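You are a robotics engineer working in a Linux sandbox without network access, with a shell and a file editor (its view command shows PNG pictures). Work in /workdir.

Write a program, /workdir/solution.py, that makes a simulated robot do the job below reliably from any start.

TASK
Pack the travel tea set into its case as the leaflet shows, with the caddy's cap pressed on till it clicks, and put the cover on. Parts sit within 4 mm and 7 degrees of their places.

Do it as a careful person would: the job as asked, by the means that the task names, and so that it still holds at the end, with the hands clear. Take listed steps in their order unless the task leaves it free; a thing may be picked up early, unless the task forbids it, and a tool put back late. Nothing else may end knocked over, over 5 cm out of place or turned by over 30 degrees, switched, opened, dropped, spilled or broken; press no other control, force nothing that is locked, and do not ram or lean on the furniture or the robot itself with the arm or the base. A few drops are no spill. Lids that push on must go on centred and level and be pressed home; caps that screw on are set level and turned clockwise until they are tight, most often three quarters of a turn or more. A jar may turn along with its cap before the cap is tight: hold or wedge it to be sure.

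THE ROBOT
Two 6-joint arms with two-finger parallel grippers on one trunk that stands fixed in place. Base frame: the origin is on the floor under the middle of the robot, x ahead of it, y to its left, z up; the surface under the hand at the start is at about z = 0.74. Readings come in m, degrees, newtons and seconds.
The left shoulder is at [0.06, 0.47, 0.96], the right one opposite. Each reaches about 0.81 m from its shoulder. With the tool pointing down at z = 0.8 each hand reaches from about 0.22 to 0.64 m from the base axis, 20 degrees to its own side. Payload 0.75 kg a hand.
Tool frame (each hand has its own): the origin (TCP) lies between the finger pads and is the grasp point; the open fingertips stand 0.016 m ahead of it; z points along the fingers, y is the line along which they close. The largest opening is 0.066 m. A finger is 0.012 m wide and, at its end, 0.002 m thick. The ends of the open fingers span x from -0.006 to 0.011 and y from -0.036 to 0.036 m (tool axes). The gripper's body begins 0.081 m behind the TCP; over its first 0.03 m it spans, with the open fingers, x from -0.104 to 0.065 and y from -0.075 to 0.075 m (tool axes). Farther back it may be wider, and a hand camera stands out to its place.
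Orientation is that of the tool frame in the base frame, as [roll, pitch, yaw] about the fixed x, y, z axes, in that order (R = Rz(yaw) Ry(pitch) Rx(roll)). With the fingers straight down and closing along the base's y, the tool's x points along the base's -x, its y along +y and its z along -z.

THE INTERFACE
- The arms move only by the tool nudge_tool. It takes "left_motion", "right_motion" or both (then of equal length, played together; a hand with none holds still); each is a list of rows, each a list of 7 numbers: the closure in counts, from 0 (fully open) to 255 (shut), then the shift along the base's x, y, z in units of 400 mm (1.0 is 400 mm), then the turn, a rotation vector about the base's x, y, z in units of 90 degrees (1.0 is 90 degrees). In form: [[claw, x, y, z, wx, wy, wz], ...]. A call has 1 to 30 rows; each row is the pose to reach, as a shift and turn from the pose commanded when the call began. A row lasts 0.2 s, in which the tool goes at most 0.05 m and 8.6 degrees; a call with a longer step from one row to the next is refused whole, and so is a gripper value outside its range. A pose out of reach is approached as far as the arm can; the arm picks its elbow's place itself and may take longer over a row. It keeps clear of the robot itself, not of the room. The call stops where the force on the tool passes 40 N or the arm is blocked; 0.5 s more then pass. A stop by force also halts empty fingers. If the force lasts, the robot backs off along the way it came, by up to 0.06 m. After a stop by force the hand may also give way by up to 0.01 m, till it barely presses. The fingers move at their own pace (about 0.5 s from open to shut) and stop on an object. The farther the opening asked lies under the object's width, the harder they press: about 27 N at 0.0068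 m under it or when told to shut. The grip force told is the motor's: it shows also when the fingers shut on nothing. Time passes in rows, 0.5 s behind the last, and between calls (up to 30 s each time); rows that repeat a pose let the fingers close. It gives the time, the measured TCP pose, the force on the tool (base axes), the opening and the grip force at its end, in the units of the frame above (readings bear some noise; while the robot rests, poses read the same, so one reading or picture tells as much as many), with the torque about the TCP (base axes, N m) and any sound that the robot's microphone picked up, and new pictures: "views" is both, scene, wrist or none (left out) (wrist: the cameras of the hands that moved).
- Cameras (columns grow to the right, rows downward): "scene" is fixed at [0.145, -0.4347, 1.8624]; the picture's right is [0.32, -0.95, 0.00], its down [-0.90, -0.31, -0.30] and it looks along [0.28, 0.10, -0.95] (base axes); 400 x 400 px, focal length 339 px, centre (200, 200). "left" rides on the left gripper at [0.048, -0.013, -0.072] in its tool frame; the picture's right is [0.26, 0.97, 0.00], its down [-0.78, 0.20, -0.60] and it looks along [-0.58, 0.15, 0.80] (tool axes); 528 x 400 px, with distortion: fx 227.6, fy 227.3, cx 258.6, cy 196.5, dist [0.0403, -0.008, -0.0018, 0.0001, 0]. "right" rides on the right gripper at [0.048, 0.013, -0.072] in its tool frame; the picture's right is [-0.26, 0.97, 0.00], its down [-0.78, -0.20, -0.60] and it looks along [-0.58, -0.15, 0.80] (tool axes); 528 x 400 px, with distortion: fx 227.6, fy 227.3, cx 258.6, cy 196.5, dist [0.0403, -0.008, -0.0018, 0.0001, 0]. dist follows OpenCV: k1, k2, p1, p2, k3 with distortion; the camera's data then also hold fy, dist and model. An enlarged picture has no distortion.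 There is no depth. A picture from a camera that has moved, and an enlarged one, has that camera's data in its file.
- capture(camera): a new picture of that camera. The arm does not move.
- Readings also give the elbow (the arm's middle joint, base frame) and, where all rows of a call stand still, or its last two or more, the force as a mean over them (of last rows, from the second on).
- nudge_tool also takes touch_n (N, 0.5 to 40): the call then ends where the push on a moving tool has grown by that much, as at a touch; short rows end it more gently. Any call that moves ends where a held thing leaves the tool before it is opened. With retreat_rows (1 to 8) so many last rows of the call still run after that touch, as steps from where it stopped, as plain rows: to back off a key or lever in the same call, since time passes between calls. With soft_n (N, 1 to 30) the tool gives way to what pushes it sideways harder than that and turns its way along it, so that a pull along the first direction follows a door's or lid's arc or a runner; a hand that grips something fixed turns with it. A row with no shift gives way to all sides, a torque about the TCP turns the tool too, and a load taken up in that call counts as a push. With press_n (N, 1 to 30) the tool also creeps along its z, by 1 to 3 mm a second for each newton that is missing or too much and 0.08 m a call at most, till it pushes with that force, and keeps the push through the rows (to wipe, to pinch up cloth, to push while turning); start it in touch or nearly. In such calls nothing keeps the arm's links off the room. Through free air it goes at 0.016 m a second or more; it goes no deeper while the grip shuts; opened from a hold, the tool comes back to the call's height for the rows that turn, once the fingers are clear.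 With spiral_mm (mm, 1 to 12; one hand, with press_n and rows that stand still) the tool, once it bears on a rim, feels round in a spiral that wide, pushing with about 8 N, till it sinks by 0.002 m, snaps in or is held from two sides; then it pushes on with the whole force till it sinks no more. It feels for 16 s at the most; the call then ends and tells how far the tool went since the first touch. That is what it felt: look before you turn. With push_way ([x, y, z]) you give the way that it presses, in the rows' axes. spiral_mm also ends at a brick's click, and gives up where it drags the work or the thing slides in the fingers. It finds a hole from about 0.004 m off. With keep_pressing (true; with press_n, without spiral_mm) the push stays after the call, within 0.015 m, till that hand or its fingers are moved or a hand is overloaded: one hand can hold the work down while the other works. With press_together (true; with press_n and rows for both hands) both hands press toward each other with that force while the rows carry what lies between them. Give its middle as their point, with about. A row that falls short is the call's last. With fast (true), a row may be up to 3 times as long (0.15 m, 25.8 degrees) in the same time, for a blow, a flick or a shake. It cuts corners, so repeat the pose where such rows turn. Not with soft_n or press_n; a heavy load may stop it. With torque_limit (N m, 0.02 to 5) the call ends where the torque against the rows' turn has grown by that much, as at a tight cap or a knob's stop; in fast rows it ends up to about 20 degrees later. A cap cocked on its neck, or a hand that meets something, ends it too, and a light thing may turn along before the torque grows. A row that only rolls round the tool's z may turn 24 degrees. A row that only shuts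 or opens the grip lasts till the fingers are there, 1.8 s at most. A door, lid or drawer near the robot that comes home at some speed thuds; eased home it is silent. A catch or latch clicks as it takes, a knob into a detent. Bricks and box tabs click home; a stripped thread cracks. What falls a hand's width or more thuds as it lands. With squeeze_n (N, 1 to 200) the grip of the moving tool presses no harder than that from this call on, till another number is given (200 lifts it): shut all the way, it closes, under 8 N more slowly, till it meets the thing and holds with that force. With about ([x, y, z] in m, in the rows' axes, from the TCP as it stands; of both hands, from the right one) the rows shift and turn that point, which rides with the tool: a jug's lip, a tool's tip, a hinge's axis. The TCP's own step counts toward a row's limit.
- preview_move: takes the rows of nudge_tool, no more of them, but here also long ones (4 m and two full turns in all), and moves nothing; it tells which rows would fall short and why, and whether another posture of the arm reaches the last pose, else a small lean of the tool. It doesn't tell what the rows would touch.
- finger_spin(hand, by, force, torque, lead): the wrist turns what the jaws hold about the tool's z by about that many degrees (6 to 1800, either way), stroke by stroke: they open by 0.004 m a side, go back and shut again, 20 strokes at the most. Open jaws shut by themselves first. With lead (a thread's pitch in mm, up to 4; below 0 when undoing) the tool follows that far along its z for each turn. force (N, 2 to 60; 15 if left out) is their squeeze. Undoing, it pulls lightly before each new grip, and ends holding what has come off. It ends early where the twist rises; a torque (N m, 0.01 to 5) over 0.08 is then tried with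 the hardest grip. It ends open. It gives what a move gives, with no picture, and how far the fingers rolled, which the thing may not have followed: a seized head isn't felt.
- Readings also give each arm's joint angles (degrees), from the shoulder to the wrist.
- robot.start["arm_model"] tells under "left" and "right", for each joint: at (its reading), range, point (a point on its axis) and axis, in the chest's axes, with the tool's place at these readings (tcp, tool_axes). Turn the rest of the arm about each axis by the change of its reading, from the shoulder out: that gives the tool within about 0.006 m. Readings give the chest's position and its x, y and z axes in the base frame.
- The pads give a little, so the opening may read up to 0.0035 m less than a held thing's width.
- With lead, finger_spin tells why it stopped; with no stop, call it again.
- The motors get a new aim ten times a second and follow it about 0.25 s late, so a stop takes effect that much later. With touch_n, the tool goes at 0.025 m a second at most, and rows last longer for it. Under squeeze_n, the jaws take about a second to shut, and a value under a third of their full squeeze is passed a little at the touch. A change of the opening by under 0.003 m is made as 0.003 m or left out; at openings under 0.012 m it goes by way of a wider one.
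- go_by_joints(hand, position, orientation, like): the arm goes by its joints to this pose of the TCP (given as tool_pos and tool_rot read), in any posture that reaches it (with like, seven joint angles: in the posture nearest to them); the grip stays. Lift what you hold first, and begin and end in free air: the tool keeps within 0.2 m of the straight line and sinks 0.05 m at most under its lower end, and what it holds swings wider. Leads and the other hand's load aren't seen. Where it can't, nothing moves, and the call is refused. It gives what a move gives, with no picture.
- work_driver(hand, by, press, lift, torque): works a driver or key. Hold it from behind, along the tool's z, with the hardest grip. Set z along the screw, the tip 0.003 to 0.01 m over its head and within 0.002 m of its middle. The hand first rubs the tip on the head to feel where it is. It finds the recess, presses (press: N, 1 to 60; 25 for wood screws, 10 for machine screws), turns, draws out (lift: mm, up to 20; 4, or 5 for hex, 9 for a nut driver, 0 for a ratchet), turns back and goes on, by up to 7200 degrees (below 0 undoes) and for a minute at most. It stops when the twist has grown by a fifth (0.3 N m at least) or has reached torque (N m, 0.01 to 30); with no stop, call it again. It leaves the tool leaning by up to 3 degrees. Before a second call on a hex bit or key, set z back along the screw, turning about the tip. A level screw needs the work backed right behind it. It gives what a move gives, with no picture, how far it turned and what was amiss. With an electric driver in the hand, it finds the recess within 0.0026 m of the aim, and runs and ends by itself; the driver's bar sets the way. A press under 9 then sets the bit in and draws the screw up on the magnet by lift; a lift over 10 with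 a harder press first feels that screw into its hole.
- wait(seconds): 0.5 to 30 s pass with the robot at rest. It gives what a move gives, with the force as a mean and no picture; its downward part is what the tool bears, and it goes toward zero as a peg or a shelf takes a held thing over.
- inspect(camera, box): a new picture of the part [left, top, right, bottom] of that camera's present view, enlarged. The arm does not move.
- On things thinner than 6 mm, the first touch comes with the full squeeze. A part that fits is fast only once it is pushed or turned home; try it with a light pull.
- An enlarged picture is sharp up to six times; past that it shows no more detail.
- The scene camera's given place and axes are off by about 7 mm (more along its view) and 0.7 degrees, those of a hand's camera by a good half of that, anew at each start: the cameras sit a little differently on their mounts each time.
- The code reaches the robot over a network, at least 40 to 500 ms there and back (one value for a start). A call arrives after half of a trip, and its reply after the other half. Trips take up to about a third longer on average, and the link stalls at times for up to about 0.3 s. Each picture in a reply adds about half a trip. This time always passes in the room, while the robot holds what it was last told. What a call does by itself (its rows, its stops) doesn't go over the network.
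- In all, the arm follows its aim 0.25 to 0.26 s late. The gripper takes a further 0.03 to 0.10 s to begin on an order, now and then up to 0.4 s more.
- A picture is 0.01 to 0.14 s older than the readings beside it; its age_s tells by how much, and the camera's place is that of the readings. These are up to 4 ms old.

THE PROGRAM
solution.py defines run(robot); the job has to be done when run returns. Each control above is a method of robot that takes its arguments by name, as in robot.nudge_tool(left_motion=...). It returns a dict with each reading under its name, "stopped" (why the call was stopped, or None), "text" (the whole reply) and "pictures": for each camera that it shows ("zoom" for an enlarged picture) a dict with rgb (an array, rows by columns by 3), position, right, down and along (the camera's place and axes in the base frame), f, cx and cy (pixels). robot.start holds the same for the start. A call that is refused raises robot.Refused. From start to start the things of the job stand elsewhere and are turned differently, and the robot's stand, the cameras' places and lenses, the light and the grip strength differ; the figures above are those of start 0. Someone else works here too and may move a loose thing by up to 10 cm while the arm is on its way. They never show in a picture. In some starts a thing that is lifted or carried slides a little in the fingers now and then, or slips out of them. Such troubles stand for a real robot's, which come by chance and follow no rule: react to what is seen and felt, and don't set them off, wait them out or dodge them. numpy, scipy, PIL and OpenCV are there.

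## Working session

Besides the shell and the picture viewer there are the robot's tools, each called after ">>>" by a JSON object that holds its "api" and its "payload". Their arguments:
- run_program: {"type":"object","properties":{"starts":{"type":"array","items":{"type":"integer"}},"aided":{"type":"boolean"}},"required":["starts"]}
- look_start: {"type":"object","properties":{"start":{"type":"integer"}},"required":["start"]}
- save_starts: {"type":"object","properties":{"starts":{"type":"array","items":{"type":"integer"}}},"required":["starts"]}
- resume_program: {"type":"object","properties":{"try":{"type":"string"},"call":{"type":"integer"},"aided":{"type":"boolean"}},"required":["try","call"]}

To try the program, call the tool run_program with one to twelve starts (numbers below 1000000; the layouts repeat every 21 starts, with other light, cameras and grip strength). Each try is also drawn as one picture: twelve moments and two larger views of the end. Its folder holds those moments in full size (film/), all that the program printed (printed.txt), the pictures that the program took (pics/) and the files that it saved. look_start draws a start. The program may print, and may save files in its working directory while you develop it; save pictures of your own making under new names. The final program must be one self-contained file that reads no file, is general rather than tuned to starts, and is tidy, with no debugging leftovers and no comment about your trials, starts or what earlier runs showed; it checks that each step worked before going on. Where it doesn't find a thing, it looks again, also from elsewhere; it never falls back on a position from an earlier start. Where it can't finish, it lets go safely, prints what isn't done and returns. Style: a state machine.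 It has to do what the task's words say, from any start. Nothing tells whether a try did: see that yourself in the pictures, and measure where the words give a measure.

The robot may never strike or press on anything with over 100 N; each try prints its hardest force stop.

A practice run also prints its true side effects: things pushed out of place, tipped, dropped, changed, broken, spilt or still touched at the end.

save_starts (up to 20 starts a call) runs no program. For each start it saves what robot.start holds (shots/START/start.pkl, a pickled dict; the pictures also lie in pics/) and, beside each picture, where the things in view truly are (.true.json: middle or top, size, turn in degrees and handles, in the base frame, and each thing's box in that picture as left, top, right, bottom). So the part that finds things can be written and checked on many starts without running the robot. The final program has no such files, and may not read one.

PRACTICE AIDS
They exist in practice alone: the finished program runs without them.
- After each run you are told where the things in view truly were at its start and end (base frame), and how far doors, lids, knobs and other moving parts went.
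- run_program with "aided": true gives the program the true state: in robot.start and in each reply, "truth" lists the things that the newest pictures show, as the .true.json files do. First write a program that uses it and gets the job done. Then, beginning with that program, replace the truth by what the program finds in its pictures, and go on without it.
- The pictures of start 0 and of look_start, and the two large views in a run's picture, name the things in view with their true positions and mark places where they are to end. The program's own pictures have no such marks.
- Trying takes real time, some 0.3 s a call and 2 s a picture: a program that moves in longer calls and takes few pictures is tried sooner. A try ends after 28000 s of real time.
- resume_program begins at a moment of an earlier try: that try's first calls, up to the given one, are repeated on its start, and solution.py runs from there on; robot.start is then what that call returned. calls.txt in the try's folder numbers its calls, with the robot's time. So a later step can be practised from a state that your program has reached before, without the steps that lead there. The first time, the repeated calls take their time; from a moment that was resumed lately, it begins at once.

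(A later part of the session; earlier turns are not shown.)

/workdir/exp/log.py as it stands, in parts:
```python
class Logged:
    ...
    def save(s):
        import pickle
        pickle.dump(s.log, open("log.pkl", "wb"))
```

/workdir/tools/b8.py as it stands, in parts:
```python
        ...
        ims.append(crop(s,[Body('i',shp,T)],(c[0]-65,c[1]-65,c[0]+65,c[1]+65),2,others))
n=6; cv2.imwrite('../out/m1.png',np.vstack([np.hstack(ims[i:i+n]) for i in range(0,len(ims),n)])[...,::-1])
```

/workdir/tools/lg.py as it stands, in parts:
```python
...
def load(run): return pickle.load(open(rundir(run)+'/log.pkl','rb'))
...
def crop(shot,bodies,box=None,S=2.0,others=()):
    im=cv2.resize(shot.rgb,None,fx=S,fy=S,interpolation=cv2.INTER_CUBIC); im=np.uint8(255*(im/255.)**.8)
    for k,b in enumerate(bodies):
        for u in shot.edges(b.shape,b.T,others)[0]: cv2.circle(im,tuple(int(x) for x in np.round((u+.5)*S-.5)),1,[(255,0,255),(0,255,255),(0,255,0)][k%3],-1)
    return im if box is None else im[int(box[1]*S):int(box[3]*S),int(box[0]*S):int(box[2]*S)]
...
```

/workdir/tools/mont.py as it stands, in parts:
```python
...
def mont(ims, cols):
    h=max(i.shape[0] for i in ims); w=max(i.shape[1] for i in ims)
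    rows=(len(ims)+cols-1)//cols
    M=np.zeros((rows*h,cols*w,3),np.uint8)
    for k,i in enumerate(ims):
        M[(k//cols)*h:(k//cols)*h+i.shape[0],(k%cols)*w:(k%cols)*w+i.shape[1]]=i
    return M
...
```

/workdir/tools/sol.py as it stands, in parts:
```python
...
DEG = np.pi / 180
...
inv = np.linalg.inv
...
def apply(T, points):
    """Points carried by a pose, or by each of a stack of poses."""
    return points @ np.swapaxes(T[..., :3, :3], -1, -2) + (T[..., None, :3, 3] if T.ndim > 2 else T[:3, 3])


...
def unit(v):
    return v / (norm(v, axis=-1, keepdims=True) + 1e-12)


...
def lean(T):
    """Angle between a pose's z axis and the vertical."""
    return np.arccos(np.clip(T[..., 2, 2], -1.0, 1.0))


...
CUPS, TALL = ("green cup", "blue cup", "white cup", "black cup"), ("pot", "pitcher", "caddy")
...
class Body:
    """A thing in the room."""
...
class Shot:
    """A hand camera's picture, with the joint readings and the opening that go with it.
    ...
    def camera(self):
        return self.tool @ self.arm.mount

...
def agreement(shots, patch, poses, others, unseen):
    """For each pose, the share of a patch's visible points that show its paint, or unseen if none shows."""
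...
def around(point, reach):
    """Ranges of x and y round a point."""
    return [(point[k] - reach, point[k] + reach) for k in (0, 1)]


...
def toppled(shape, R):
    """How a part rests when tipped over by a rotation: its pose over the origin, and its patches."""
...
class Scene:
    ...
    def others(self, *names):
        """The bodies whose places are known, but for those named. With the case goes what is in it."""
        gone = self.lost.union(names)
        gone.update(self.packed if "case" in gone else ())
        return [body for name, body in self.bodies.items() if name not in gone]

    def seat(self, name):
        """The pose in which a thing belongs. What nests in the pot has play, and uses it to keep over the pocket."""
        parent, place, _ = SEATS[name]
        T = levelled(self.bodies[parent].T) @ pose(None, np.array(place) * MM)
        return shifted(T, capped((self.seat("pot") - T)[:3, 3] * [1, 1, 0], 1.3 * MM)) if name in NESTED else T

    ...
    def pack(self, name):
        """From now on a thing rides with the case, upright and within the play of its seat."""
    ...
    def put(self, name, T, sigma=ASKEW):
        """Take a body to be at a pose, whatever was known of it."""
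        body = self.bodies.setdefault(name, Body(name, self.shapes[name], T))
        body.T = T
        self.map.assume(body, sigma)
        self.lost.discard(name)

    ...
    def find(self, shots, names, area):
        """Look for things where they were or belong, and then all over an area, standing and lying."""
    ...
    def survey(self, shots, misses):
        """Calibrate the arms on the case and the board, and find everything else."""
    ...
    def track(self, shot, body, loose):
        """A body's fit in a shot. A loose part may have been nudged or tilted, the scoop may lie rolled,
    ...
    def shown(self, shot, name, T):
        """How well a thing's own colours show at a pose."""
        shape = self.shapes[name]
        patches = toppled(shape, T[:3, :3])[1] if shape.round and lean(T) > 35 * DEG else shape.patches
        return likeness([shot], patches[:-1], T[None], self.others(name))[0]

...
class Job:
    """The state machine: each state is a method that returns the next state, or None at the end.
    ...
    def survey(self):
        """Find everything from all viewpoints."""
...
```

```bash
cd /workdir; cat src/c_view.py; grep -n "cap" src/b_shapes.py; grep -n "METALS" -A8 src/b_shapes.py | head -40
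```

```text
# ---------------------------------------------------------------- pictures and edge fitting

GAMMA, CLOSE_BY = 2.2, 0.15
LIP_LIGHT = np.float32([0.3, 0.45, 0.75])  # how much red, green and blue tell a lip from what is beside it


def camera_pose(picture):
    u, _, v = np.linalg.svd(np.stack([picture["right"], picture["down"], picture["along"]], 1))
    return pose(u @ v, picture["position"])


def read(image, uv):
    """An image's values at pixel places."""
    if uv.ndim == 2:
        return read(image, uv[None])[0]
    uv = uv.astype(np.float32)
    return cv2.remap(image, uv[..., 0], uv[..., 1], cv2.INTER_LINEAR)


class Shot:
    """A hand camera's picture, with the joint readings and the opening that go with it.
    play is how far the joints were off their readings in this one shot."""

    def __init__(self, arm, picture):
        self.arm, self.fingers, self.play, self.cached = arm, fingers(arm.width), np.zeros(6), (None, None)
        self.q = joints(arm.given_base, camera_pose(picture) @ inv(arm.given_mount))
        self.focal = np.float32([picture["f"], picture["fy"]])
        self.centre = np.float32([picture["cx"], picture["cy"]]) - 0.5
        self.distortion = np.float32(picture["dist"])
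        self.light = cv2.GaussianBlur(picture["rgb"].astype(np.float32) ** GAMMA, (0, 0), 0.7)
        self.colour, self.paints = np.log(self.light ** (1 / GAMMA) + 12) @ TINTS, {}
        self.open = np.zeros(self.light.shape[:2], np.uint8)
        self.open[2:-2, 2:-2] = 255

    @property
    def tool(self):
        q = self.q + self.arm.offset + self.play
        key = q.tobytes() + self.arm.base.tobytes()
        if key != self.cached[0]:
            self.cached = key, chain(self.arm.base, q)[0]
        return self.cached[1]

    @property
    def camera(self):
        return self.tool @ self.arm.mount

    def mask(self, shape, T):
        """Leave out the pixels that a shape hides, and return them."""
        mask = np.zeros_like(self.open)
        for piece in shape.pieces:
            hull = cv2.convexHull(self.pixels(apply(inv(self.camera) @ T, piece.points)).astype(np.float32))
            cv2.fillConvexPoly(mask, np.round(hull).astype(np.int32), 255)
        self.open[cv2.dilate(mask, np.ones((7, 7))) > 0] = 0
        return mask

    def mask_fingers(self):
        """Leave out the fingers, and take their grey as the colour reference."""
        inside = self.colour[cv2.erode(self.mask(self.fingers, self.tool), np.ones((9, 9))) > 0]
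        self.colour -= np.median(inside[inside[:, 0] <= np.percentile(inside[:, 0], 75)], axis=0)

    def painted(self, paints):
        """A picture of how well each pixel fits any of some paints (0 to 255)."""
        for name in set(paints) - set(self.paints):
            off = np.square((self.colour - PAINTS[name][:3]) / PAINTS[name][3:]) @ np.float32([1, 1, 1]) / 7
            self.paints[name] = (255 / (1 + off * off * off)).astype(np.uint8)
        return functools.reduce(np.maximum, (self.paints[name] for name in paints))

    def pixels(self, P):
        """Pixel places of points given in the camera's frame."""
        depth = np.maximum(P[..., 2], MM)
        x, y = np.clip(P[..., 0] / depth, -9, 9), np.clip(P[..., 1] / depth, -9, 9)
        k1, k2, p1, p2, k3 = self.distortion
        r = np.minimum(x * x + y * y, 3.0)
        gain = 1 + r * (k1 + r * (k2 + r * k3)) + 2 * p1 * y + 2 * p2 * x
        return np.stack([x * gain + p2 * r, y * gain + p1 * r], -1) * self.focal + self.centre

    def shows(self, points):
        """Which points of the room lie in the open part of the picture."""
        uv = self.pixels(apply(inv(self.camera), points)).round().astype(int)
        return self.open[np.clip(uv[..., 1], 0, len(self.open) - 1), np.clip(uv[..., 0], 0, len(self.open[0]) - 1)] > 0

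    def samples(self, shape, T, others):
        """A shape's visible drawn edges, and its silhouettes where they keep clear of those.
        A plain ring that is seen edge on is left to the silhouette."""
        camera, fallen = self.camera, lean(T) > 35 * DEG
        seen, eye = inv(camera) @ T, apply(inv(T), camera[:3, 3])
        parts = [lip(shape.fine, eye) if fallen or norm(eye - shape.middle) < CLOSE_BY else shape.edges]
        if fallen and shape.round:
            parts[0] = parts[0][(parts[0][:, 6] != 0) | (np.abs(unit(eye - parts[0][:, :3])[:, 2]) > 0.2)]
        for piece, count, low, high in shape.outlines:
            P, tangents = piece.outline(eye, count)
            parts.append(np.c_[P, tangents, np.zeros(count)][fallen | (P[:, 2] > low * MM) & (P[:, 2] < high * MM)])
        rows = np.concatenate(parts)
        some = np.flatnonzero(self.shows(apply(T, rows[:, :3])))
        some = some[~hidden(camera[:3, 3], apply(T, rows[some, :3]), [Body("", shape.walls, T)], -0.6 * MM)]
        P, drawn = apply(seen, rows[some, :3]), some < len(parts[0])
        uv = self.pixels(P)
        apart = norm(uv[:, None] - uv[drawn], axis=2).min(1, initial=np.inf)
        rows = rows[some[drawn | (apart > 3 + 0.4 / np.maximum(P[:, 2], 0.05))]]
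        return rows[~hidden(camera[:3, 3], apply(T, rows[:, :3]), others, 1.5 * MM)]

    def edges(self, shape, T, others):
        """A shape's visible edge samples: pixel, normal, band half width, and slope by pose."""
        inside = [Body(body.name, body.shape, T @ body.T) for body in shape.contents]
        rows = self.samples(shape, T, [*others, *inside])
        for body, placed in zip(shape.contents, inside):
            own = self.samples(body.shape, placed.T, [*others, Body("", shape, T), *(set(inside) - {placed})])
            rows = np.r_[rows, np.c_[apply(body.T, own[:, :3]), own[:, 3:6] @ body.T[:3, :3].T, own[:, 6]]]
        T = inv(self.camera) @ T
        P = apply(T, rows[:, :3])
        uv = self.pixels(P)
        tangent = unit(self.pixels(P + 1e-4 * rows[:, 3:6] @ T[:3, :3].T) - uv)
        normal = np.stack([tangent[:, 1], -tangent[:, 0]], 1)
        slope = np.stack([((self.pixels(P + 1e-5 * T[:3, k]) - uv) * normal).sum(1) / 1e-5 for k in range(3)], 1)
        return uv, normal, rows[:, 6] * norm(slope, axis=1), np.c_[slope, np.cross(rows[:, :3], slope)]

    def response(self, uv, normal, band, offsets):
        """How much like an edge, or like a bright band, the picture is along each normal."""
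        tangent = normal[:, None, ::-1] * [-1, 1]
        at = uv[:, None] + offsets[:, None] * normal[:, None]

        def colours(by):
            there = at + by[:, None, None] * normal[:, None]
            return sum(read(self.light, there + k * tangent) for k in (-1, 0, 1)) / 3

        reach = np.where(band > 0, band * 1.3 + 1.2, 1.0)
        before, after = colours(-reach), colours(reach)
        level = GAMMA * ((before + after).mean(1, keepdims=True) / 2 + 16 ** GAMMA)
        strength = norm((after - before) / level, axis=2)
        strength[(band[:, None] < 0) & ((after - before).sum(2) > 0)] *= 0.2
        if (band > 0).any():
            middle = (colours(-0.4 * band) + colours(0.4 * band)) / 2
            rise, fall = (np.maximum((middle - side) / level @ LIP_LIGHT, 0) for side in (before, after))
            strength = np.where(band[:, None] > 0, np.minimum(rise, fall) + 0.3 * np.sqrt(rise * fall), strength)
        sides = reach[:, None, None] * normal[:, None]
        return strength * (read(self.open, at - sides) > 250) * (read(self.open, at + sides) > 250)


def hidden(eye, P, bodies, margin):
    """Which points lie behind any of the bodies, grown by a margin, as seen from an eye."""
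    result = np.zeros(len(P), bool)
    far = norm(P - eye, axis=1)
    rays = (P - eye) / far[:, None]
    for body in bodies:
        middle = body.middle - eye
        nearest = rays @ middle
        half = np.sqrt(np.maximum((body.shape.size + 3 * MM) ** 2 - (middle @ middle - nearest ** 2), 0))
        end = np.minimum(nearest + half, far - (MM if margin < 0 else 5 * MM))
        some = np.flatnonzero((half > 0) & (end > nearest - half) & ~result)
        if len(some):
            at = end[some, None] - np.linspace(0, 1, 16) ** 1.7 * (end - nearest + half)[some, None]
            result[some] = body.gap(eye + rays[some, None] * at[..., None]).min(1) < margin
    return result


class Fit:
    """A shape's pose from the edges in some shots, searched within sigma of a start pose.

    sigma is in the shape's own axes, or in those of a pivot. information is the weight of the
    result and support the share of edges that agree with it.
    """

    DRAWS = np.random.default_rng(0).normal(size=(600, 6)) * np.linspace(0, 1.3, 600)[:, None] ** 0.5

    def __init__(self, shots, shape, start, sigma, others=(), pivot=None):
        self.T, self.information, self.support, self.count = start, np.zeros((6, 6)), 0.0, 0
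        self.root = frame_twists(start if pivot is None else pivot, start) * sigma
        for search in (2.2, 0.7, 0.0, 0.0):
            seen = [(shot, shot.edges(shape, self.T, others)) for shot in shots]
            seen = [(shot, edges) for shot, edges in seen if len(edges[0]) > 7]
            self.count = sum(len(edges[0]) for _, edges in seen)
            if self.count < 12:
                self.support = 0.0
                return
            J = np.concatenate([edges[3] for _, edges in seen])
            width = np.clip(search * np.percentile(norm(J @ self.root, axis=1), 80), 3.0, 30.0)
            offsets = np.arange(-np.ceil(width) - 1, np.ceil(width) + 1.1, 0.5)
            strength = np.concatenate([shot.response(*edges[:3], offsets) for shot, edges in seen]).astype(np.float32)
            starts = self._search(strength, offsets, J, self.root * search / 2.2) if width > 3.0 else []
            results = self._refine(strength, offsets, J, log6(inv(start) @ self.T), [np.zeros(6), *starts])
            _, x, self.information, self.support = max(results, key=lambda result: result[0])
            self.T = self.T @ exp6(x)

    @property
    def merit(self):
        """The support, marked down where it rests on few samples."""
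        return self.support * self.count / (self.count + 12)

    def _search(self, strength, offsets, J, root):
        """A few small pose changes that lay many samples on edges, by random search."""
        slopes, every, centres = 2 * (J @ root).T, np.arange(len(J)), np.zeros((1, 6))
        for scale in (1.0, 0.45, 0.2):
            merit = cv2.GaussianBlur(strength / (strength + 0.15), (0, 1), sigmaX=max(1.0, 0.33 * offsets[-1] * scale))
            trials = np.resize(centres, self.DRAWS.shape) + scale * self.DRAWS
            moves = trials @ slopes
            index = np.clip(np.round(moves - 2 * offsets[0]).astype(int), 0, len(offsets) - 1)
            score, chosen = merit[every, index].mean(1) - 0.001 * (trials ** 2).sum(1), []
            for _ in range(5):
                chosen.append(score.argmax())
                score[np.abs(moves - moves[chosen[-1]]).mean(1) < 0.3 * offsets[-1] * scale ** 0.5] = -np.inf
            centres = trials[chosen]
        return centres @ root.T

    def _refine(self, strength, offsets, J, strayed, starts):
        """Robust least squares on the nearest strong edge of each sample. For each start it gives
        the result's merit, the pose change, its information and its support."""
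        a, b, c = strength[:, :-2], strength[:, 1:-1], strength[:, 2:]
        peak = np.where((b >= a) & (b > c) & (b > 0.04) & (a > 0) & (c > 0), b / (b + 0.15), 0.0)
        place = offsets[1:-1] + 0.25 * np.clip((a - c) / np.minimum(a - 2 * b + c, -1e-6), -1, 1)
        stiffness, every = inv(self.root @ self.root.T), np.arange(len(J))
        blur = np.hypot(0.9, 0.3 * MM * norm(J[:, :3], axis=1))[:, None]
        place, J = place / blur, J / blur
        for x in starts:
            for tolerance in np.geomspace(max(1.5, offsets[-1] / 8), 1.2, 5):
                miss = place - (J @ x)[:, None]
                best = (peak ** 2 * np.exp(-0.5 * (miss / (1.5 * tolerance)) ** 2)).argmax(1)
                miss, found = miss[every, best], peak[every, best]
                weight = min(1.0, 60 / len(J)) / 0.5 ** 2 * found / (1 + (miss / tolerance) ** 2) ** 2
                information = J.T @ (J * weight[:, None])
                x = x + np.linalg.solve(information + stiffness, J.T @ (weight * miss) - stiffness @ (strayed + x))
            support = float(np.mean(np.minimum(found / 0.4, 1) * np.exp(-0.5 * miss ** 2)))
            yield support - 0.002 * (strayed + x) @ stiffness @ (strayed + x), x, information, support


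def agreement(shots, patch, poses, others, unseen):
    """For each pose, the share of a patch's visible points that show its paint, or unseen if none shows."""
    points, normals, paints, poses = np.float32(patch[0]), np.float32(patch[1]), patch[2], np.float32(poses)
    P, N = apply(poses, points), normals @ np.swapaxes(poses[:, :3, :3], 1, 2)
    middles, size = P.mean(1), norm(points - points.mean(0), axis=1).max()
    agreed, seen = np.zeros((2, len(poses)))
    for shot in shots:
        camera = shot.camera.astype(np.float32)
        C = (middles - camera[:3, 3]) @ camera[:3, :3]
        some = np.flatnonzero((np.abs(C[:, :2]) < C[:, 2:] * [1.2, 0.9] + 1.5 * size).all(1))
        if len(some):
            rays = P[some] - camera[:3, 3]
            far = np.einsum("ijk,ijk->ij", rays, rays)
            facing = -np.einsum("ijk,ijk->ij", rays, N[some]) / np.sqrt(far)
            uv = shot.pixels((rays.reshape(-1, 3) @ camera[:3, :3]).reshape(rays.shape))
            weight = (read(shot.open, uv) > 250) * np.clip(3 * facing - 0.3, 0, 1) / (0.3 + far / 0.09)
            if others and weight.any():
                weight[weight > 0] *= ~hidden(camera[:3, 3], P[some][weight > 0], others, 1.5 * MM)
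            agreed[some] += (weight * read(shot.painted(paints), uv)).mean(1) / 255
            seen[some] += weight.mean(1)
    return (agreed + 0.08 * unseen) / (seen + 0.08)


def likeness(shots, patches, poses, others=()):
    """For each pose, how well the colours in the shots agree with some patches (0 to 1).
    Of many poses, only the better ones are tried on the later patches."""
    score, left = np.ones(len(poses)), np.arange(len(poses))
    for later, patch in enumerate(patches):
        left = left[np.argsort(-score[left])[:max(300, len(left) // 5)]] if later else left
        for chunk in np.array_split(left, len(left) // 8000 + 1):
            score[chunk] *= agreement(shots, patch, poses[chunk], others, 0.45 if later else 0.25) + 0.05
    result = np.zeros(len(poses))
    result[left] = score[left] ** (1 / len(patches)) - 0.05
    return result


216:    "cap": Shape(
235:    PARTS["cap"]: (("dull tin",), [band(22.7, 7, 1, 0, *MIRRORED, count=32), band(21.4, 0, 0, -1, *MIRRORED),
276:         "cap": ("caddy", (0, 0, 52.5), 10), "infuser": ("pot", (0, 0, 19.5), 26.5), "lid": ("infuser", (0, 0, 30), 7),
234:METALS = {
235-    PARTS["cap"]: (("dull tin",), [band(22.7, 7, 1, 0, *MIRRORED, count=32), band(21.4, 0, 0, -1, *MIRRORED),
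236-                                   band(11, 0, 0, -1, "dark tin"), band(12, 16, 0, 1, *MIRRORED)]),
237-    PARTS["infuser"]: (("dull steel", "steel inside"),
238-                       [band(np.tile([26.9, 23.1, 23.1], 18), np.tile([31, 18, 7], 18), 1, 0, "mesh", count=54),
239-                        band(12, 37, 0, 1, "dark steel"), band(12, 0, 0, -1, "mesh", "wood", "table in tin")]),
240-}
241-CUPS, TALL = ("green cup", "blue cup", "white cup", "black cup"), ("pot", "pitcher", "caddy")
242-
```

```bash
cd /workdir; cat tools/replay.py | head -60; echo ----; cat tools/e_cap3.py | head -40; echo ----; cat exp/devrun.py; echo ----; cat tools/lg.py; sed -n 205,240p src/b_shapes.py; ls runs | tail -130 | cut -d_ -f1 | uniq -c
```

```text
# replay.py SOLUTION RUN OUT : feed a run's logged replies to a program and record its commands
import sys,pickle,glob,os,importlib.util,numpy as np,cv2,time
sol,run,out=sys.argv[1:4]
d='/workdir/runs/'+run; log,_=pickle.load(open(d+'/log.pkl','rb'))
fs=[f for f in sorted(glob.glob(d+'/pics/*.png'),key=lambda f:int(os.path.basename(f).split('_')[0])) if not os.path.basename(f).startswith('000')]
files=dict(zip([i for i,e in enumerate(log) if e['name']=='capture'],fs))
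class End(BaseException): pass
class Robot:
    class Refused(Exception): pass
    start=log[0]['out']; i=0; cmds=[]; worst=0
    def __getattr__(s,name):
        def call(**k):
            s.i+=1
            if s.i>=len(log) or log[s.i]['name']!=name or set(log[s.i]['args'])!=set(k): raise End()
            o=dict(log[s.i]['out']); s.cmds.append((name,k))
            if name=='capture':
                c=k['camera']; o['pictures']={c:dict(o['pictures'][c],rgb=cv2.imread(files[s.i])[...,::-1].copy())}
            return o
        return call
spec=importlib.util.spec_from_file_location('s',sol); m=importlib.util.module_from_spec(spec); sys.modules['s']=m; spec.loader.exec_module(m)
r=Robot(); t=time.time()
try: m.run(r)
except End: print('left the log')
print(run,'calls',len(r.cmds),'of',len(log)-1,'%.0fs'%(time.time()-t)); pickle.dump(r.cmds,open(out,'wb'))
----
from ed import sub
B,F,H,G=('/workdir/src/%s.py'%n for n in ('b_shapes','f_find','h_job','g_plan'))
sub(F,'''        elif focus == "cap" and focus in fits and other_way_up(shot, fits[focus].T):
            self.enter(focus, self.flat(focus, overturned(SHAPES[focus], self.bodies[focus].T)))
''','')
sub(F,'''        """A body's fit in a shot. A loose part may have been nudged or tilted, and the scoop may lie rolled."""''',
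'''        """A body's fit in a shot. A loose part may have been nudged or tilted, the scoop may lie rolled,
        and the cap the other way up."""''')
sub(F,'''            self.enter(body.name, best.T)
        return best
''','''            self.enter(body.name, best.T)
        if loose and body.name == "cap" and best.support > 0.65 and other_way_up(shot, best.T):
            self.enter(body.name, self.flat(body.name, overturned(shape, best.T)))
            return self.track(shot, body, False)
        return best
''')
sub(F,'- wall) > 0.33)','- wall) > 0.3)')
sub(F,'''    in the case, lost names what has to be looked for, and strays what did not fit in the last shot."""''',
'''    in the case, lost names what has to be looked for, strays what did not fit in the last shot,
    and edge is the x at which the table begins."""''')
sub(F,'''        self.lost, self.strays = set(), set()
''','''        self.lost, self.strays, self.edge = set(), set(), None
''')
sub(F,'''    def judge(self, shots, name, T):''','''    def find_edge(self, shots):
        """Find the nearest line across the worktop along which the table shows."""
        lines = pose(None, [(x, 0.0, TABLE) for x in np.arange(0.15, 0.45, 0.004)])
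        share = agreement(shots, spots([(0, y, 0) for y in range(-500, 300, 20)], "table"), lines, self.others(), 0.0)
        self.edge = lines[np.argmax(share >= 0.5 * share.max()), 0, 3]

    def judge(self, shots, name, T):''')
sub(F,'''            self.map.solve(self.sightings(shots, sigma, [body.name for body in self.others("basket", "leaflet")]), keep)
''','''            self.map.solve(self.sightings(shots, sigma, [body.name for body in self.others("basket", "leaflet")]), keep)
        self.find_edge(shots)
''')
sub(G,'''    what it costs more than the first. Tall things are best kept well back from the table's edge."""
    shape, bodies = SHAPES[name], scene.others("board")
    spots = lattice(((0.31, 0.6), (-0.3, 0.3)), 0.015, TABLE, yaws(360 if shape.round else 30, (0, 180)))
''','''    what it costs more than the first. Things that may roll are best kept well back from the table's edge."""
    shape, bodies = SHAPES[name], scene.others("board")
    rolls, front = name in TALL or lean(scene.bodies[name].T) > UPTURNED, max(scene.edge, 0.25)
----


# ======== development harness
import pickle, time, traceback, copy, os
np.set_printoptions(suppress=True, precision=1, linewidth=200)
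DEV = dict(blocked=6, stops=2, calls=1000, cpu=500, wall=2400, until=None, quiet=False)
DEV.update(DEVCFG)
class Abort(Exception): pass
NAMES = {'fitted tea case':'case','clay brewing pot':'pot','sharing pitcher':'pitcher','sealed travel caddy':'caddy','steel infuser':'infuser','clay pot lid':'lid','bamboo tea scoop':'scoop','bamboo case cover':'cover','travel caddy cap':'cap','tea ware board':'board'}
class Logged:
    def __init__(s, robot):
        s.robot, s.start, s.Refused, s.log, s.tag, s.truth, s.stops, s.t0, s.c0 = robot, robot.start, robot.Refused, [], "", [], 0, time.time(), time.process_time()
        s.log.append(dict(name="start", tag="", args={}, out=dict(robot.start)))
    def __getattr__(s, name):
        def call(**k):
            o = getattr(s.robot, name)(**k); d = dict(o)
            d["pictures"] = {c: {a: b for a, b in p.items() if a != "rgb"} for c, p in (o.get("pictures") or {}).items()}
            s.log.append(dict(name=name, tag=s.tag, args=k, out=d))
            if name == "capture": s.truth = o.get("truth") or []
            s.stops += bool(o.get("stopped") and "left the" not in o["stopped"])
            for line in o["text"].splitlines():
                if not line.startswith(("left_", "right_", "left joints", "right joints", "clock", "chest", "head", "taken", "truth", "stops so")): print("   TEXT", len(s.log) - 1, line[:130])
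            if s.stops > DEV["stops"] or len(s.log) > DEV["calls"] or time.process_time() - s.c0 > DEV["cpu"] or time.time() - s.t0 > DEV["wall"]: raise Abort()
            return o
        return call
def snapshot(job):
    rs = [(a.robot, a.reply) for a in job.arms]
    for a in job.arms: a.robot, a.reply = None, {k: v for k, v in a.reply.items() if k not in ("pictures", "truth")}
    import io
    class P(pickle.Pickler):
        def persistent_id(s, o):
            if isinstance(o, Shape): return "shape:" + next((n for n, v in SHAPES.items() if v is o), "case")
            if isinstance(o, type) and o.__module__ == Job.__module__: return "class:" + o.__name__
            if isinstance(o, Shot): return "shot:"
        def reducer_override(s, o):
            if type(o).__module__ == Job.__module__ and not isinstance(o, type): return object.__new__, (type(o),), o.__dict__
            return NotImplemented
    f = io.BytesIO(); P(f).dump(job)
    for a, (r, y) in zip(job.arms, rs): a.robot, a.reply = r, y
    return f.getvalue()
def terr(robot, name, T):
    c = apply(T, SHAPES[name].middle)
    ts = [t for t in robot.truth if NAMES.get(t["name"]) == name or ("cup" in name and t["name"] == "tasting cup")]
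    if not ts: return "-"
    t = min(ts, key=lambda t: norm(np.array(t["centre"]) - c))
    return "%s tilt %.0f/%s" % ((c - t["centre"]) / MM, lean(T) / DEG, t["tilt"]) + ("" if SHAPES[name].round else " yaw %.1f" % ((heading(T) / DEG - t["yaw"] + 90) % 180 - 90))
def run(robot):
    import contextlib
    with open("trace.txt", "w", buffering=1) as f, contextlib.redirect_stdout(f): run_(robot)
    lines = open("trace.txt").read().splitlines()
    print("\n".join(l[:250] for l in lines[-2:]))
def run_(robot):
    robot = Logged(robot); job = Job(robot); snaps = {}
    out = []
    look0 = Job.look
    def look(s, focus=None, *a, **k):
        snaps["look", len(robot.log)] = (focus, snapshot(s))
        r = look0(s, focus, *a, **k); B = s.scene.bodies; F = r[1]
        print("   look %d: %d seen%s" % (len(robot.log) - 1, len(F), " LOST %s" % s.scene.lost if s.scene.lost else ""),
              "| %s %s %s" % (focus, "%.2f" % F[focus].support if focus in F else "UNSEEN", terr(robot, focus, B[focus].T)) if focus else "",
              "| held %.2f %s grip %s" % (F[s.name].support if s.name in F else -1, terr(robot, s.name, s.arm.tool @ inv(s.grip)), log6(inv(s.leg.grip) @ s.grip) / [MM, MM, MM, DEG, DEG, DEG]) if s.grip is not None else "")
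        return r
    Job.look = look
    straight0, init0 = Arm.straight, Blocked.__init__
    def straight(s, T, *a, **k):
        straight0(s, T, *a, **k); s.miss = (s.tool - T)[:3, 3] / MM
        if robot.tag in ("set_down", "press", "insert"): print("      %d miss" % (len(robot.log) - 1), s.miss, "f", np.array(s.reply[s.hand + "_contact_force"]), "gap %.1f" % (job.gap() / MM) if job.grip is not None else "")
    Arm.straight = straight
    def init(s, *a): print("   BLOCKED", len(robot.log) - 1, str(a)[:80], [f.name for f in traceback.extract_stack()[-6:-1]]); init0(s, *a)
    Blocked.__init__ = init
    rng = np.random.default_rng(int(abs(robot.start["left_tool_pos"][0] + 3 * robot.start["right_tool_pos"][2] + robot.start["pictures"]["left"]["f"]) * 1e5) + DEV.get("seed", 0))
    if DEV.get("steps"): STEPS[:] = DEV["steps"]
    todo = {n: rng.choice(DEV.get("modes", ["lift", "lift", "way", "goal", "seat"])) for n in DEV.get("drop", ())}
    carry0 = Job.carry
    def carry(s):
        mode = todo.get(s.name)
        if mode is None or (mode == "seat" and not s.parent): return carry0(s)
        del todo[s.name]
        s.lift(); s.look()
        if mode != "lift":
            A, B = s.arm.tool, raised(s.aim(0.0), s.cloud())
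            s.travel(between(A, B, 10)[rng.integers(2, 9) if mode == "way" else 9])
        for _ in range(30):
            a, tilt = rng.uniform(0, 2 * np.pi), rng.uniform(*DEV.get("tilt", (5, 50))) * DEG * (0.15 if s.name == "cover" else 1)
            c = apply(s.arm.tool @ inv(s.grip), s.body.shape.middle)
            T = raised(pose(None, c) @ exp6(np.r_[0, 0, 0, tilt * np.cos(a), tilt * np.sin(a), 0]) @ pose(None, -c) @ s.arm.tool, s.cloud())
            if strain(s.arm, T) < 8 and clearance(T[None], s.cloud(), s.scene.others(s.name))[0] > 0.005: s.arm.straight(T); break
        else: tilt = 0
        s.arm.grip(OPEN); robot.wait(seconds=1.5); robot.capture(camera="scene")
        ts = [t for t in robot.truth if NAMES.get(t["name"]) == s.name]
        print("   DROP %d %s %s let go at %s tilt %.0f ->" % (len(robot.log) - 1, s.name, mode, np.round(apply(s.arm.tool @ inv(s.grip), s.body.shape.middle), 3).tolist(), tilt / DEG), [(t["centre"], t["tilt"]) for t in ts])
        raise Blocked("injected")
    Job.carry = carry
    G = globals(); plan0, way0, select0 = G["plan"], G["other_way_up"], Job.select
    flip = dict(phase=0 if DEV.get("flip") else 2, mode=rng.choice(DEV.get("flip") or [0]))
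    if flip["mode"] == "drop": flip["phase"] = 2; todo["cap"] = rng.choice(["lift", "way", "goal", "seat"])
    def way(shot, T):
        r = way0(shot, T); print("   WAY", r, "lean %.0f" % (lean(T) / DEG), "phase", flip["phase"])
        return r
    def select(s):
        b = s.scene.bodies.get("cap")
        if flip["phase"] == 0 and "caddy" in s.done and b is not None and "cap" not in s.scene.lost:
            flip["phase"] = 1; print("   FLIP begins", flip["mode"])
        elif flip["phase"] == 1 and (lean(b.T) > (160 if flip["mode"] == "over" else 70) * DEG or s.tries["cap"] > 6):
            flip["phase"] = 2; s.scene.put("cap", pose(None, b.middle + [0.02, -0.02, 0.07])); s.scene.lost.add("cap"); s.tries["cap"] = 1; robot.capture(camera="scene")
            print("   FLIPPED", len(robot.log) - 1, [(t["centre"], t["tilt"]) for t in robot.truth if NAMES.get(t["name"]) == "cap"])
        return select0(s)
    def plan(scene, arms, name, aside=False):
        if name != "cap" or flip["phase"] != 1: return plan0(scene, arms, name, aside)
        b, O = scene.bodies["cap"], overturned(SHAPES["cap"], np.eye(4)); T = b.T; b.T = T @ O
        g = plan0(scene, arms, name, True); b.T = T
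        if g: g.origin, g.grip, g.goal = T, O @ g.grip, g.goal @ O
        return g
    G["plan"], G["other_way_up"], Job.select = plan, way, select
    state = job.survey
    try:
        while state:
            robot.tag = state.__name__; snaps["state", len(robot.log) - 1, state.__name__] = snapshot(job)
            a = job.arm
            if state.__name__ == "approach":
                g = job.leg; print("== %s %s cost %.1f tilt %.0f/%.0f %s" % (job.name, g.arm.hand, g.cost, 180 - lean(g.take) / DEG, 180 - lean(g.leave) / DEG, "seat" if g.goal is None else np.round(g.goal[:3, 3], 3).tolist()),
                                   "t=%.0f cpu=%.0f wall=%.0f" % (max(a.reply["clock"] for a in job.arms), time.process_time() - robot.c0, time.time() - robot.t0))
            elif state.__name__ not in ("select", "grasp", "check"):
                print("%d %s %s" % (len(robot.log) - 1, state.__name__, job.name), "w=%.1f f=%s" % (a.width / MM, np.array(a.reply[a.hand + "_contact_force"])))
            if DEV["until"] in job.done or job.tries["blocked"] > DEV["blocked"]: break
            state = job.step(state)
    except Exception:
        print(traceback.format_exc()[-900:])
    Job.look, Arm.straight, Blocked.__init__, Job.carry = look0, straight0, init0, carry0
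    G["plan"], G["other_way_up"], Job.select = plan0, way0, select0
    pickle.dump((robot.log, snaps), open("log.pkl", "wb"))
    print("END calls=%d t=%.0f cpu=%.0f wall=%.0f" % (len(robot.log), max(a.reply["clock"] for a in job.arms), time.process_time() - robot.c0, time.time() - robot.t0), "left:", [n for n in SEATS if n not in job.done], {k: v for k, v in job.tries.items() if k not in SEATS and k != "survey" and v or v > 2})
----
import sys,pickle,glob,io,json,os; from dev import *
def rundir(run): return f'/workdir/runs/{run}' if os.path.isdir(f'/workdir/runs/{run}') else sorted(glob.glob(f'/workdir/runs/{run}*'))[0]
def load(run): return pickle.load(open(rundir(run)+'/log.pkl','rb'))
def thaw(data):
    class U(pickle.Unpickler):
        def find_class(s,m,n): return Exception if n=='Refused' else super().find_class(m,n)
        def persistent_load(s,k):
            a,b=k.split(':'); return SHAPES.get(b) if a=='shape' else getattr(sol,b) if a=='class' else None
    j=U(io.BytesIO(data)).load(); S=j.scene
    if S.packed: S.shapes=dict(SHAPES); S.shapes['case']=S.bodies['case'].shape=filled(S.packed)
    return j
class Run:
    def __init__(s,run):
        s.dir=rundir(run); s.log,s.snaps=load(run)
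        fs=sorted(glob.glob(s.dir+'/pics/*.png'),key=lambda f:int(os.path.basename(f).split('_')[0]))
        fs=[f for f in fs if not os.path.basename(f).startswith('000')]
        s.files=dict(zip([i for i,e in enumerate(s.log) if e['name']=='capture'],fs))
    def picture(s,i):
        p=dict(list(s.log[i]['out']['pictures'].values())[0]); p['rgb']=cv2.imread(s.files[i])[...,::-1].copy(); return p
    def look(s,i):
        "job before look i, its focus, and the (masked) shot"
        focus,data=s.snaps['look',i]; job=thaw(data); p=s.picture(i); shot=Shot(job.arm,p); shot.rgb=p['rgb']; shot.play=job.arm.play.copy(); shot.mask_fingers()
        return job,focus,shot
    def state(s,i,name=None): return thaw(next(v for k,v in s.snaps.items() if k[0]=='state' and k[1]==i and name in (None,k[2])))
    def truth(s,i): return s.log[i]['out'].get('truth')
def crop(shot,bodies,box=None,S=2.0,others=()):
    im=cv2.resize(shot.rgb,None,fx=S,fy=S,interpolation=cv2.INTER_CUBIC); im=np.uint8(255*(im/255.)**.8)
    for k,b in enumerate(bodies):
        for u in shot.edges(b.shape,b.T,others)[0]: cv2.circle(im,tuple(int(x) for x in np.round((u+.5)*S-.5)),1,[(255,0,255),(0,255,255),(0,255,0)][k%3],-1)
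    return im if box is None else im[int(box[1]*S):int(box[3]*S),int(box[0]*S):int(box[2]*S)]
if __name__=='__main__':
    log,snaps=load(sys.argv[1]); a,b=int(sys.argv[2]),int(sys.argv[3])
    for i in range(a,min(b+1,len(log))):
        e=log[i]; o=e['out']
        if e['name']!='nudge_tool': print(i,e['name'],e['tag']); continue
        h='left' if 'left_motion' in e['args'] else 'right'; r=np.array(e['args'][h+'_motion'])
        print(i,e['tag'][:8],h[0],len(r),'d',(r[-1,1:4]*400).round(0),(r[-1,4:]*90).round(0),'p',(np.array(o[h+'_tool_pos'])*1e3).round(1),'q',np.array(o[h+'_joint angles'])[[0,1,3,4,5,6]].round(0),'f',np.array(o[h+'_contact_force']).round(0),'w%.1f'%(o[h+'_grip_width']*1e3),'STOP' if o['stopped'] else '',o.get('heard',''))
    "white cup": cup("white inside", "white"),
    "black cup": cup("black inside", "black"),
    "pot": vessel([(21, 0), (27.7, 6), (29.55, 11), (30, 17), (29.75, 30), (28.45, 44.9)],
                  26.95, 1.05, "clay inside", "clay", "bare clay"),
    "pitcher": vessel([(19, 0), (24.6, 6), (26.45, 11), (27.05, 17), (26.35, 35), (24.95, 59.1)],
                      23.8, 1.2, "cream inside", "cream"),
    "caddy": Shape(
        [Convex([(21.55, 0), (22.55, 1), (22.55, 50), (21.55, 51)]), Convex([(20.1, 51), (20.1, 61.5), (18.8, 62.4)])],
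        [circle(18.8, 62.4), circle(22.55, 43.5), circle(22.55, 7.5)], [(0, 56, -1, 49), (1, 40, 54, 62)],
        [band(12, 63, 0, 1, "foil", "dull foil", "glare"), band(22.5, 36, 1, 0, "label"), band(22.5, 14, 1, 0, "label"),
         band(31, 0, 1, 0.3, *GROUND)], sole=("steel lit", *MIRRORED)),
    "cap": Shape(
        [Convex([(22.7, -0.3), (22.7, 14.35), (21.25, 16)])], [circle(21.25, 16, 56)], [(0, 56, -1, 13.8)],
        [band(18, 16, 0, 1, "tin"), band(8, 16, 0, 1, "tin", count=6), band(23, 7, 1, 0, *MIRRORED),
         band(31, 0, 1, 0.6, *GROUND)],
        fine=[circle(21.25, 16, 56), circle(22.7, 14.35, 56), circle(22.7, -0.3, 44), circle(20.4, -0.3, 44)]),
    "infuser": Shape(
        [Convex([(26.9, 25.3), (26.9, 36.6)]), Convex([(21, 0), (23.1, 2), (23.1, 25.3)])],
        [circle(26.9, 36.6, 56), circle(23.5, 36.6, 56)], [(0, 56, 24, 35.5), (1, 48, -1, 24)],
        [band(14, 37, 0, 1, "steel inside", count=8), band(25, 37, 0, 1, "steel"), band(23, 14, 1, -0.4, "mesh"),
         band(34, 0, 1, 0.3, *GROUND)]),
    "lid": Shape(
        [Convex([(27.3, 7), (27.1, 9.2), (18, 12), (7, 14)]), Convex([(7.9, 13), (6.9, 25), (6.7, 26.8)]),
         Convex([(21, 0), (21, 7)])],
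        [circle(27.1, 9.2, 60)], [(0, 72, 0, 30)],
        [band(23, 10, 0, 1, "lid"), band(12, 13, 0, 1, "lid", count=8), band(36, 2, 1, 0.8, *GROUND)],
        fine=[circle(27.1, 9.2, 60), circle(6.7, 26.8, 20)]),
}
# The bright metal parts: their paints where they face up, and their faces with the paints that show sideways.
METALS = {
    PARTS["cap"]: (("dull tin",), [band(22.7, 7, 1, 0, *MIRRORED, count=32), band(21.4, 0, 0, -1, *MIRRORED),
                                   band(11, 0, 0, -1, "dark tin"), band(12, 16, 0, 1, *MIRRORED)]),
    PARTS["infuser"]: (("dull steel", "steel inside"),
                       [band(np.tile([26.9, 23.1, 23.1], 18), np.tile([31, 18, 7], 18), 1, 0, "mesh", count=54),
                        band(12, 37, 0, 1, "dark steel"), band(12, 0, 0, -1, "mesh", "wood", "table in tin")]),
}
     10 036
     12 037
     12 038
     12 039
     12 040
     12 041
     12 042
     12 043
     12 044
     12 045
     12 046
```

```bash
cd /workdir; sed -n 1,60p src/e_arm.py; cat runs/046_start383/pics/510_left.json; ls shots | head -50 | tr '\n' ' '
```

```text
# ---------------------------------------------------------------- moving an arm

OPEN = 0.066
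FRICTION = np.array([0.33, 0.66, 0.43, 0.1, 0.08, 0.3]) * DEG
SAG = np.array([2.75, 1.5, 3.0]) * DEG
SCATTER = spread(0.5, 0.12)


class Blocked(Exception):
    """An arm cannot go where it is meant to."""


class Arm:
    """One arm. It rests off its aim by a pose offset, by its sag, and by a friction band against
    each joint's last motion. A Kalman filter learns the three, and every row makes up for them."""

    def __init__(self, robot, hand):
        self.robot, self.hand, self.reply = robot, hand, robot.start
        start = robot.start
        shoulder = start["chest position"] + np.array(start["arm_model"][hand]["point"][1]) @ start["chest axes"]
        self.given_base = self.base = pose(None, shoulder)
        self.side = 1 if hand == "left" else -1
        self.given_mount = inv(self.reading) @ camera_pose(start["pictures"][hand])
        self.mount, self.offset, self.play = self.given_mount, np.zeros(6), np.zeros(6)
        self.claw, self.heard, self.shunned = 0.0, "", []
        self._restart(sagged=True)

    @property
    def reading(self):
        """Where the robot says the tool is."""
        rotation = Rotation.from_euler("xyz", self.reply[self.hand + "_tool_rot"], degrees=True)
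        return pose(rotation.as_matrix(), self.reply[self.hand + "_tool_pos"])

    @property
    def q(self):
        """The joint angles that go with the reading."""
        return joints(self.given_base, self.reading)

    @property
    def tool(self):
        """Where the tool truly is."""
        return chain(self.base, self.q + self.offset + self.play)[0]

    @property
    def width(self):
        return self.reply[self.hand + "_grip_width"]

    @property
    def push(self):
        """The force with which the tool presses down, friction included."""
        return self.reply[self.hand + "_contact_force"][2]

    def solve(self, T):
        """True joint angles for true tool poses, and whether the arm can take them with ease."""
        q = joints(self.base, T)
        return q, np.all((np.minimum(q, q - self.offset) > JOINT_LOW) & (q - self.offset < JOINT_HIGH), axis=-1)

    def drawn_in(self, T, margin=4 * MM):
        """Tool poses eased into reach: set steeper where the wrist would be nearly straight,
        and drawn toward the shoulder till they leave a margin."""
{"position": [0.5742, 0.2553, 0.795], "right": [0.9772, -0.0613, -0.2032], "down": [0.2027, -0.0142, 0.9792], "along": [-0.0629, -0.9981, -0.0014], "f": 227.6, "cx": 258.6, "cy": 196.5, "fy": 227.3, "dist": [0.0403, -0.008, -0.0018, 0.0001, 0], "model": "radial", "age_s": 0.108}0 1 10 11 12 13 14 15 16 17 18 19 2 20 3 4 5 6 7 8 9 
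```

>>> {"api": "save_starts", "payload": {"starts": [383]}}

```text
shots/383: start.pkl, pics/000_scene.true.json, pics/000_right.true.json, pics/000_left.true.json
```

```bash
cd /workdir; ls runs/046_start383/pics/*.png | xargs -n1 basename | sort -n | head -24 | tr '\n' ' '; sed -n 60,160p src/e_arm.py | grep -n "def look" -A10; cat src/d_map.py; grep -n "def lip" -A14 src/*.py
```

```text
000_left.png 000_right.png 000_scene.png 005_left.png 008_left.png 010_left.png 013_left.png 015_left.png 018_left.png 020_left.png 023_left.png 025_left.png 031_right.png 033_right.png 036_right.png 038_right.png 041_right.png 043_right.png 046_right.png 048_right.png 058_left.png 060_left.png 067_left.png 070_left.png 91:    def look(self):
92-        """A new shot from this hand's camera."""
93-        reply = self.robot.capture(camera=self.hand)
94-        self.heard += str(reply.get("heard", ""))
95-        return Shot(self, reply["pictures"][self.hand])
96-
97-
# ---------------------------------------------------------------- the map and the arms' calibration

JOINT_DOUBT = np.array([1.5, 0.7, 0.7, 3.5, 2.0, 2.0]) * DEG
MOUNT_DOUBT = spread(3.5, 0.45, rise=6.0)
BASE_DOUBT = np.array([5 * MM, 3 * MM, 2.5 * MM, 0.25 * DEG, 0.25 * DEG, 0.25 * DEG])
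PLAY_DOUBT = np.array([0.05, 0.07, 0.08, 0.15, 0.15, 0.15]) * DEG
MODEL_DOUBT = spread(0.25, 0.15)


def sighting(shot, body, fit):
    """What a fit tells: a body's pose (or, for None, the hand's own) in the camera's frame, and its weight."""
    information = inv(inv(fit.information + 1e-3 * np.eye(6)) + np.diag(MODEL_DOUBT ** 2))
    return shot, body, inv(shot.camera) @ fit.T, information


class Map:
    """A filter over the arms' joint offsets, camera mounts and bases, and the bodies' poses.
    Each of these is a key (owner, attribute) with six numbers of doubt."""

    def __init__(self, arms):
        self.mean, self.doubt = {}, np.zeros((0, 0))
        for arm in arms:
            for part, sigma in (("offset", JOINT_DOUBT), ("mount", MOUNT_DOUBT), ("base", BASE_DOUBT)):
                self.assume(arm, sigma, part)

    def assume(self, owner, sigma, part="T"):
        """Forget what was known of a key, and take its present value to be right within sigma."""
        self.mean[owner, part] = getattr(owner, part)
        self.doubt = np.pad(self.doubt, (0, 6 * len(self.mean) - len(self.doubt)))
        slot = 6 * list(self.mean).index((owner, part)) + np.arange(6)
        self.doubt[slot], self.doubt[:, slot] = 0.0, 0.0
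        self.doubt[slot, slot] = sigma ** 2

    def loosen(self, body, sigma):
        """Allow for a body having moved by about sigma."""
        slot = 6 * list(self.mean).index((body, "T")) + np.arange(6)
        self.doubt[slot, slot] += sigma ** 2

    def solve(self, sightings, keep=False):
        """Robust least squares over some sightings. Only with keep do they count from now on."""
        shots = list(dict.fromkeys(entry[0] for entry in sightings))
        mean = {**self.mean, **{(shot, "play"): np.zeros(6) for shot in shots}}
        slot = {key: 6 * i + np.arange(6) for i, key in enumerate(mean)}
        prior = block_diag(inv(self.doubt), *[np.diag(PLAY_DOUBT ** -2.0)] * len(shots))
        for _ in range(3):
            strayed = [log6(inv(value) @ getattr(*key)) if value.ndim == 2 else getattr(*key) - value
                       for key, value in mean.items()]
            H, g = prior.copy(), prior @ np.concatenate(strayed)
            chains = {shot: chain(shot.arm.base, shot.q + shot.arm.offset + shot.play) for shot in shots}
            for shot, body, seen, information in sightings:
                arm, (tool, axes, points) = shot.arm, chains[shot]
                camera, T = tool @ arm.mount, tool if body is None else body.T
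                J = {(arm, "mount"): -frame_twists(camera, T)}
                if body is not None:
                    J[arm, "offset"] = J[shot, "play"] = -twists(axes, points, T)
                    J[arm, "base"], J[body, "T"] = -frame_twists(arm.base, T), np.eye(6)
                index, J = np.concatenate([slot[key] for key in J]), np.hstack(list(J.values()))
                error = log6(inv(camera @ seen) @ T)
                weight = information / np.sqrt(1 + error @ information @ error / 12)
                H[np.ix_(index, index)] += J.T @ weight @ J
                g[index] += J.T @ weight @ error
            for key, step in zip(mean, -np.linalg.solve(H, g).reshape(-1, 6)):
                value = getattr(*key)
                setattr(*key, value @ exp6(step) if value.ndim == 2 else value + step)
        if keep:
            self.mean = {key: getattr(*key) for key in self.mean}
            self.doubt = inv(H)[:len(self.doubt), :len(self.doubt)]


src/b_shapes.py:52:def lip(edges, eye):
src/b_shapes.py-53-    """Edges with each bright band, taken as a round lip, given by its silhouettes from an eye."""
src/b_shapes.py-54-    bands = np.concatenate([edges[edges[:, 6] > 0] * [1, 1, 1, way, way, way, 1] for way in (-1, 1)])
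src/b_shapes.py-55-    across = unit(np.cross(bands[:, 3:6], bands[:, :3] - eye))
src/b_shapes.py-56-    shown = across[:, 2] > np.where((across * bands[:, :3])[:, :2].sum(1) > 0, -0.2, 0.15)
src/b_shapes.py-57-    bands = np.c_[bands[:, :3] + bands[:, 6:] * across, bands[:, 3:6], -bands[:, 6]]
src/b_shapes.py-58-    return np.r_[edges[edges[:, 6] <= 0], bands[shown]]
src/b_shapes.py-59-
src/b_shapes.py-60-
src/b_shapes.py-61-def signed(edges, way):
src/b_shapes.py-62-    """The edges of an outline that is brighter outside (way 1) or inside (way -1), seen from above."""
src/b_shapes.py-63-    return edges * [1, 1, 1, way, way, way, 0] - [0, 0, 0, 0, 0, 0, MM]
src/b_shapes.py-64-
src/b_shapes.py-65-
src/b_shapes.py-66-def line(a, b, step=6.0):
```

```bash
cd /workdir/tools; export OMP_NUM_THREADS=1; cat > k1.py <<'EOF'
from lg import *
D='/workdir/runs/046_start383/pics/'
st=pickle.load(open('/workdir/shots/383/start.pkl','rb'))
def pic(n):
    f=glob.glob(D+'%03d_*t.png'%n)[0]; p=json.load(open(f[:-4]+'.json')); p={k:np.array(v) if isinstance(v,list) else v for k,v in p.items()}; p['rgb']=cv2.imread(f)[...,::-1].copy(); return p,'left' if 'left' in f else 'right'
class R:
    start=st; Refused=Exception; n=0
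    def capture(s,camera): return dict(pictures={camera:pic(s.n)[0]})
r=R(); job=Job(r); A={a.hand:a for a in job.arms}
def shot(n,w=.066):
    p,h=pic(n); a=A[h]; a.reply=dict(a.reply); a.reply[h+'_grip_width']=w; s=Shot(a,p); s.rgb=p['rgb']; return s
def look(n,focus=None,w=.066):
    r.n=n; p,h=pic(n); a=job.arm=A[h]; a.reply=dict(a.reply); a.reply[h+'_grip_width']=w
    s,f=job.look(focus); s.rgb=p['rgb']; return s,f
if __name__=='__main__':
    S=job.scene; S.survey([shot(n) for n in (5,8,10,13,15,18,20,23,25,31,33,36,38,41,43,46,48)],0)
    for n,b in S.bodies.items(): print(n,b.middle*1e3)
    for n in ('scoop',*CUPS,*TALL): S.put(n,S.seat(n)); S.pack(n)
    for n in (481,483): look(n,'cap',.062)
    S.lost.add('cap'); shots=[look(n)[0] for n in (496,498,500)]; S.find(shots,['cap'],around(S.bodies['cap'].middle,.16))
    b=S.bodies['cap']; print(S.lost,b.middle*1e3,lean(b.T)/DEG)
    ims=[]
    for n in (504,508,510):
        T0=b.T.copy(); s,f=look(n,'cap',.062); print(n,S.lost,S.strays,list(f),b.middle*1e3,lean(b.T)/DEG)
        fit=S.track(s,b,True); print('  support %.2f count %d shown %.2f'%(fit.support,fit.count,S.shown(s,'cap',fit.T)),apply(fit.T,b.shape.middle)*1e3,lean(fit.T)/DEG, 'eye',unit(apply(inv(fit.T),s.camera[:3,3])))
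        print('  patches',[round(float(agreement([s],p,fit.T[None],S.others('cap'),.45)[0]),2) for p in toppled(b.shape,fit.T[:3,:3])[1]])
        ims.append(crop(s,[Body('',b.shape,fit.T)],(170,50,340,190),3.0,S.others('cap')))
    save('../out/m1.png',mont(ims,3))
EOF
time python k1.py
```

```text
case [ 467.51 -167.33  752.58]
board [460.34 174.66 742.83]
cover [ 441.21 -538.81  799.12]
basket [503.01 507.85 809.  ]
leaflet [ 810.22 -146.19  872.5 ]
cap [569.35 146.39 755.54]
pitcher [666.91 180.82 769.45]
green cup [420.82  82.23 764.87]
lid [500.17 266.87 761.72]
pot [669.61 271.05 762.78]
scoop [360.37 178.78 755.12]
black cup [463.84 171.8  765.32]
blue cup [419.88 267.08 764.37]
infuser [501.01  82.52 766.34]
caddy [580.62  83.07 778.83]
white cup [274.3  105.05 761.41]
set() [555.27 138.98 755.85] 0.0
504 set() set() ['case', 'board', 'cap', 'infuser'] [556.28 139.38 756.36] 179.99324733010738
  support 0.92 count 114 shown 0.90 [556.21 139.56 756.94] 179.85040833879006 eye [-0.2  -0.42 -0.89]
  patches [0.92, 0.95, 0.84, 0.92]
508 set() set() ['board', 'cap'] [556.7  140.22 756.47] 179.9495977954617
  support 0.83 count 87 shown 0.28 [557.01 141.36 757.04] 179.62096355549102 eye [ 0.12 -0.94 -0.32]
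  patches [0.16, 0.14, 0.93, 0.79]
510 set() set() [] [556.7  140.22 756.47] 179.9495977954617
  support 0.00 count 0 shown 0.37 [556.7  140.22 756.47] 179.9495977954617 eye [ 0.1  -0.97 -0.21]
  patches [0.45, 0.45, 0.45, 0.56]
real	0m44.782s
user	0m44.176s
sys	0m0.904s
```

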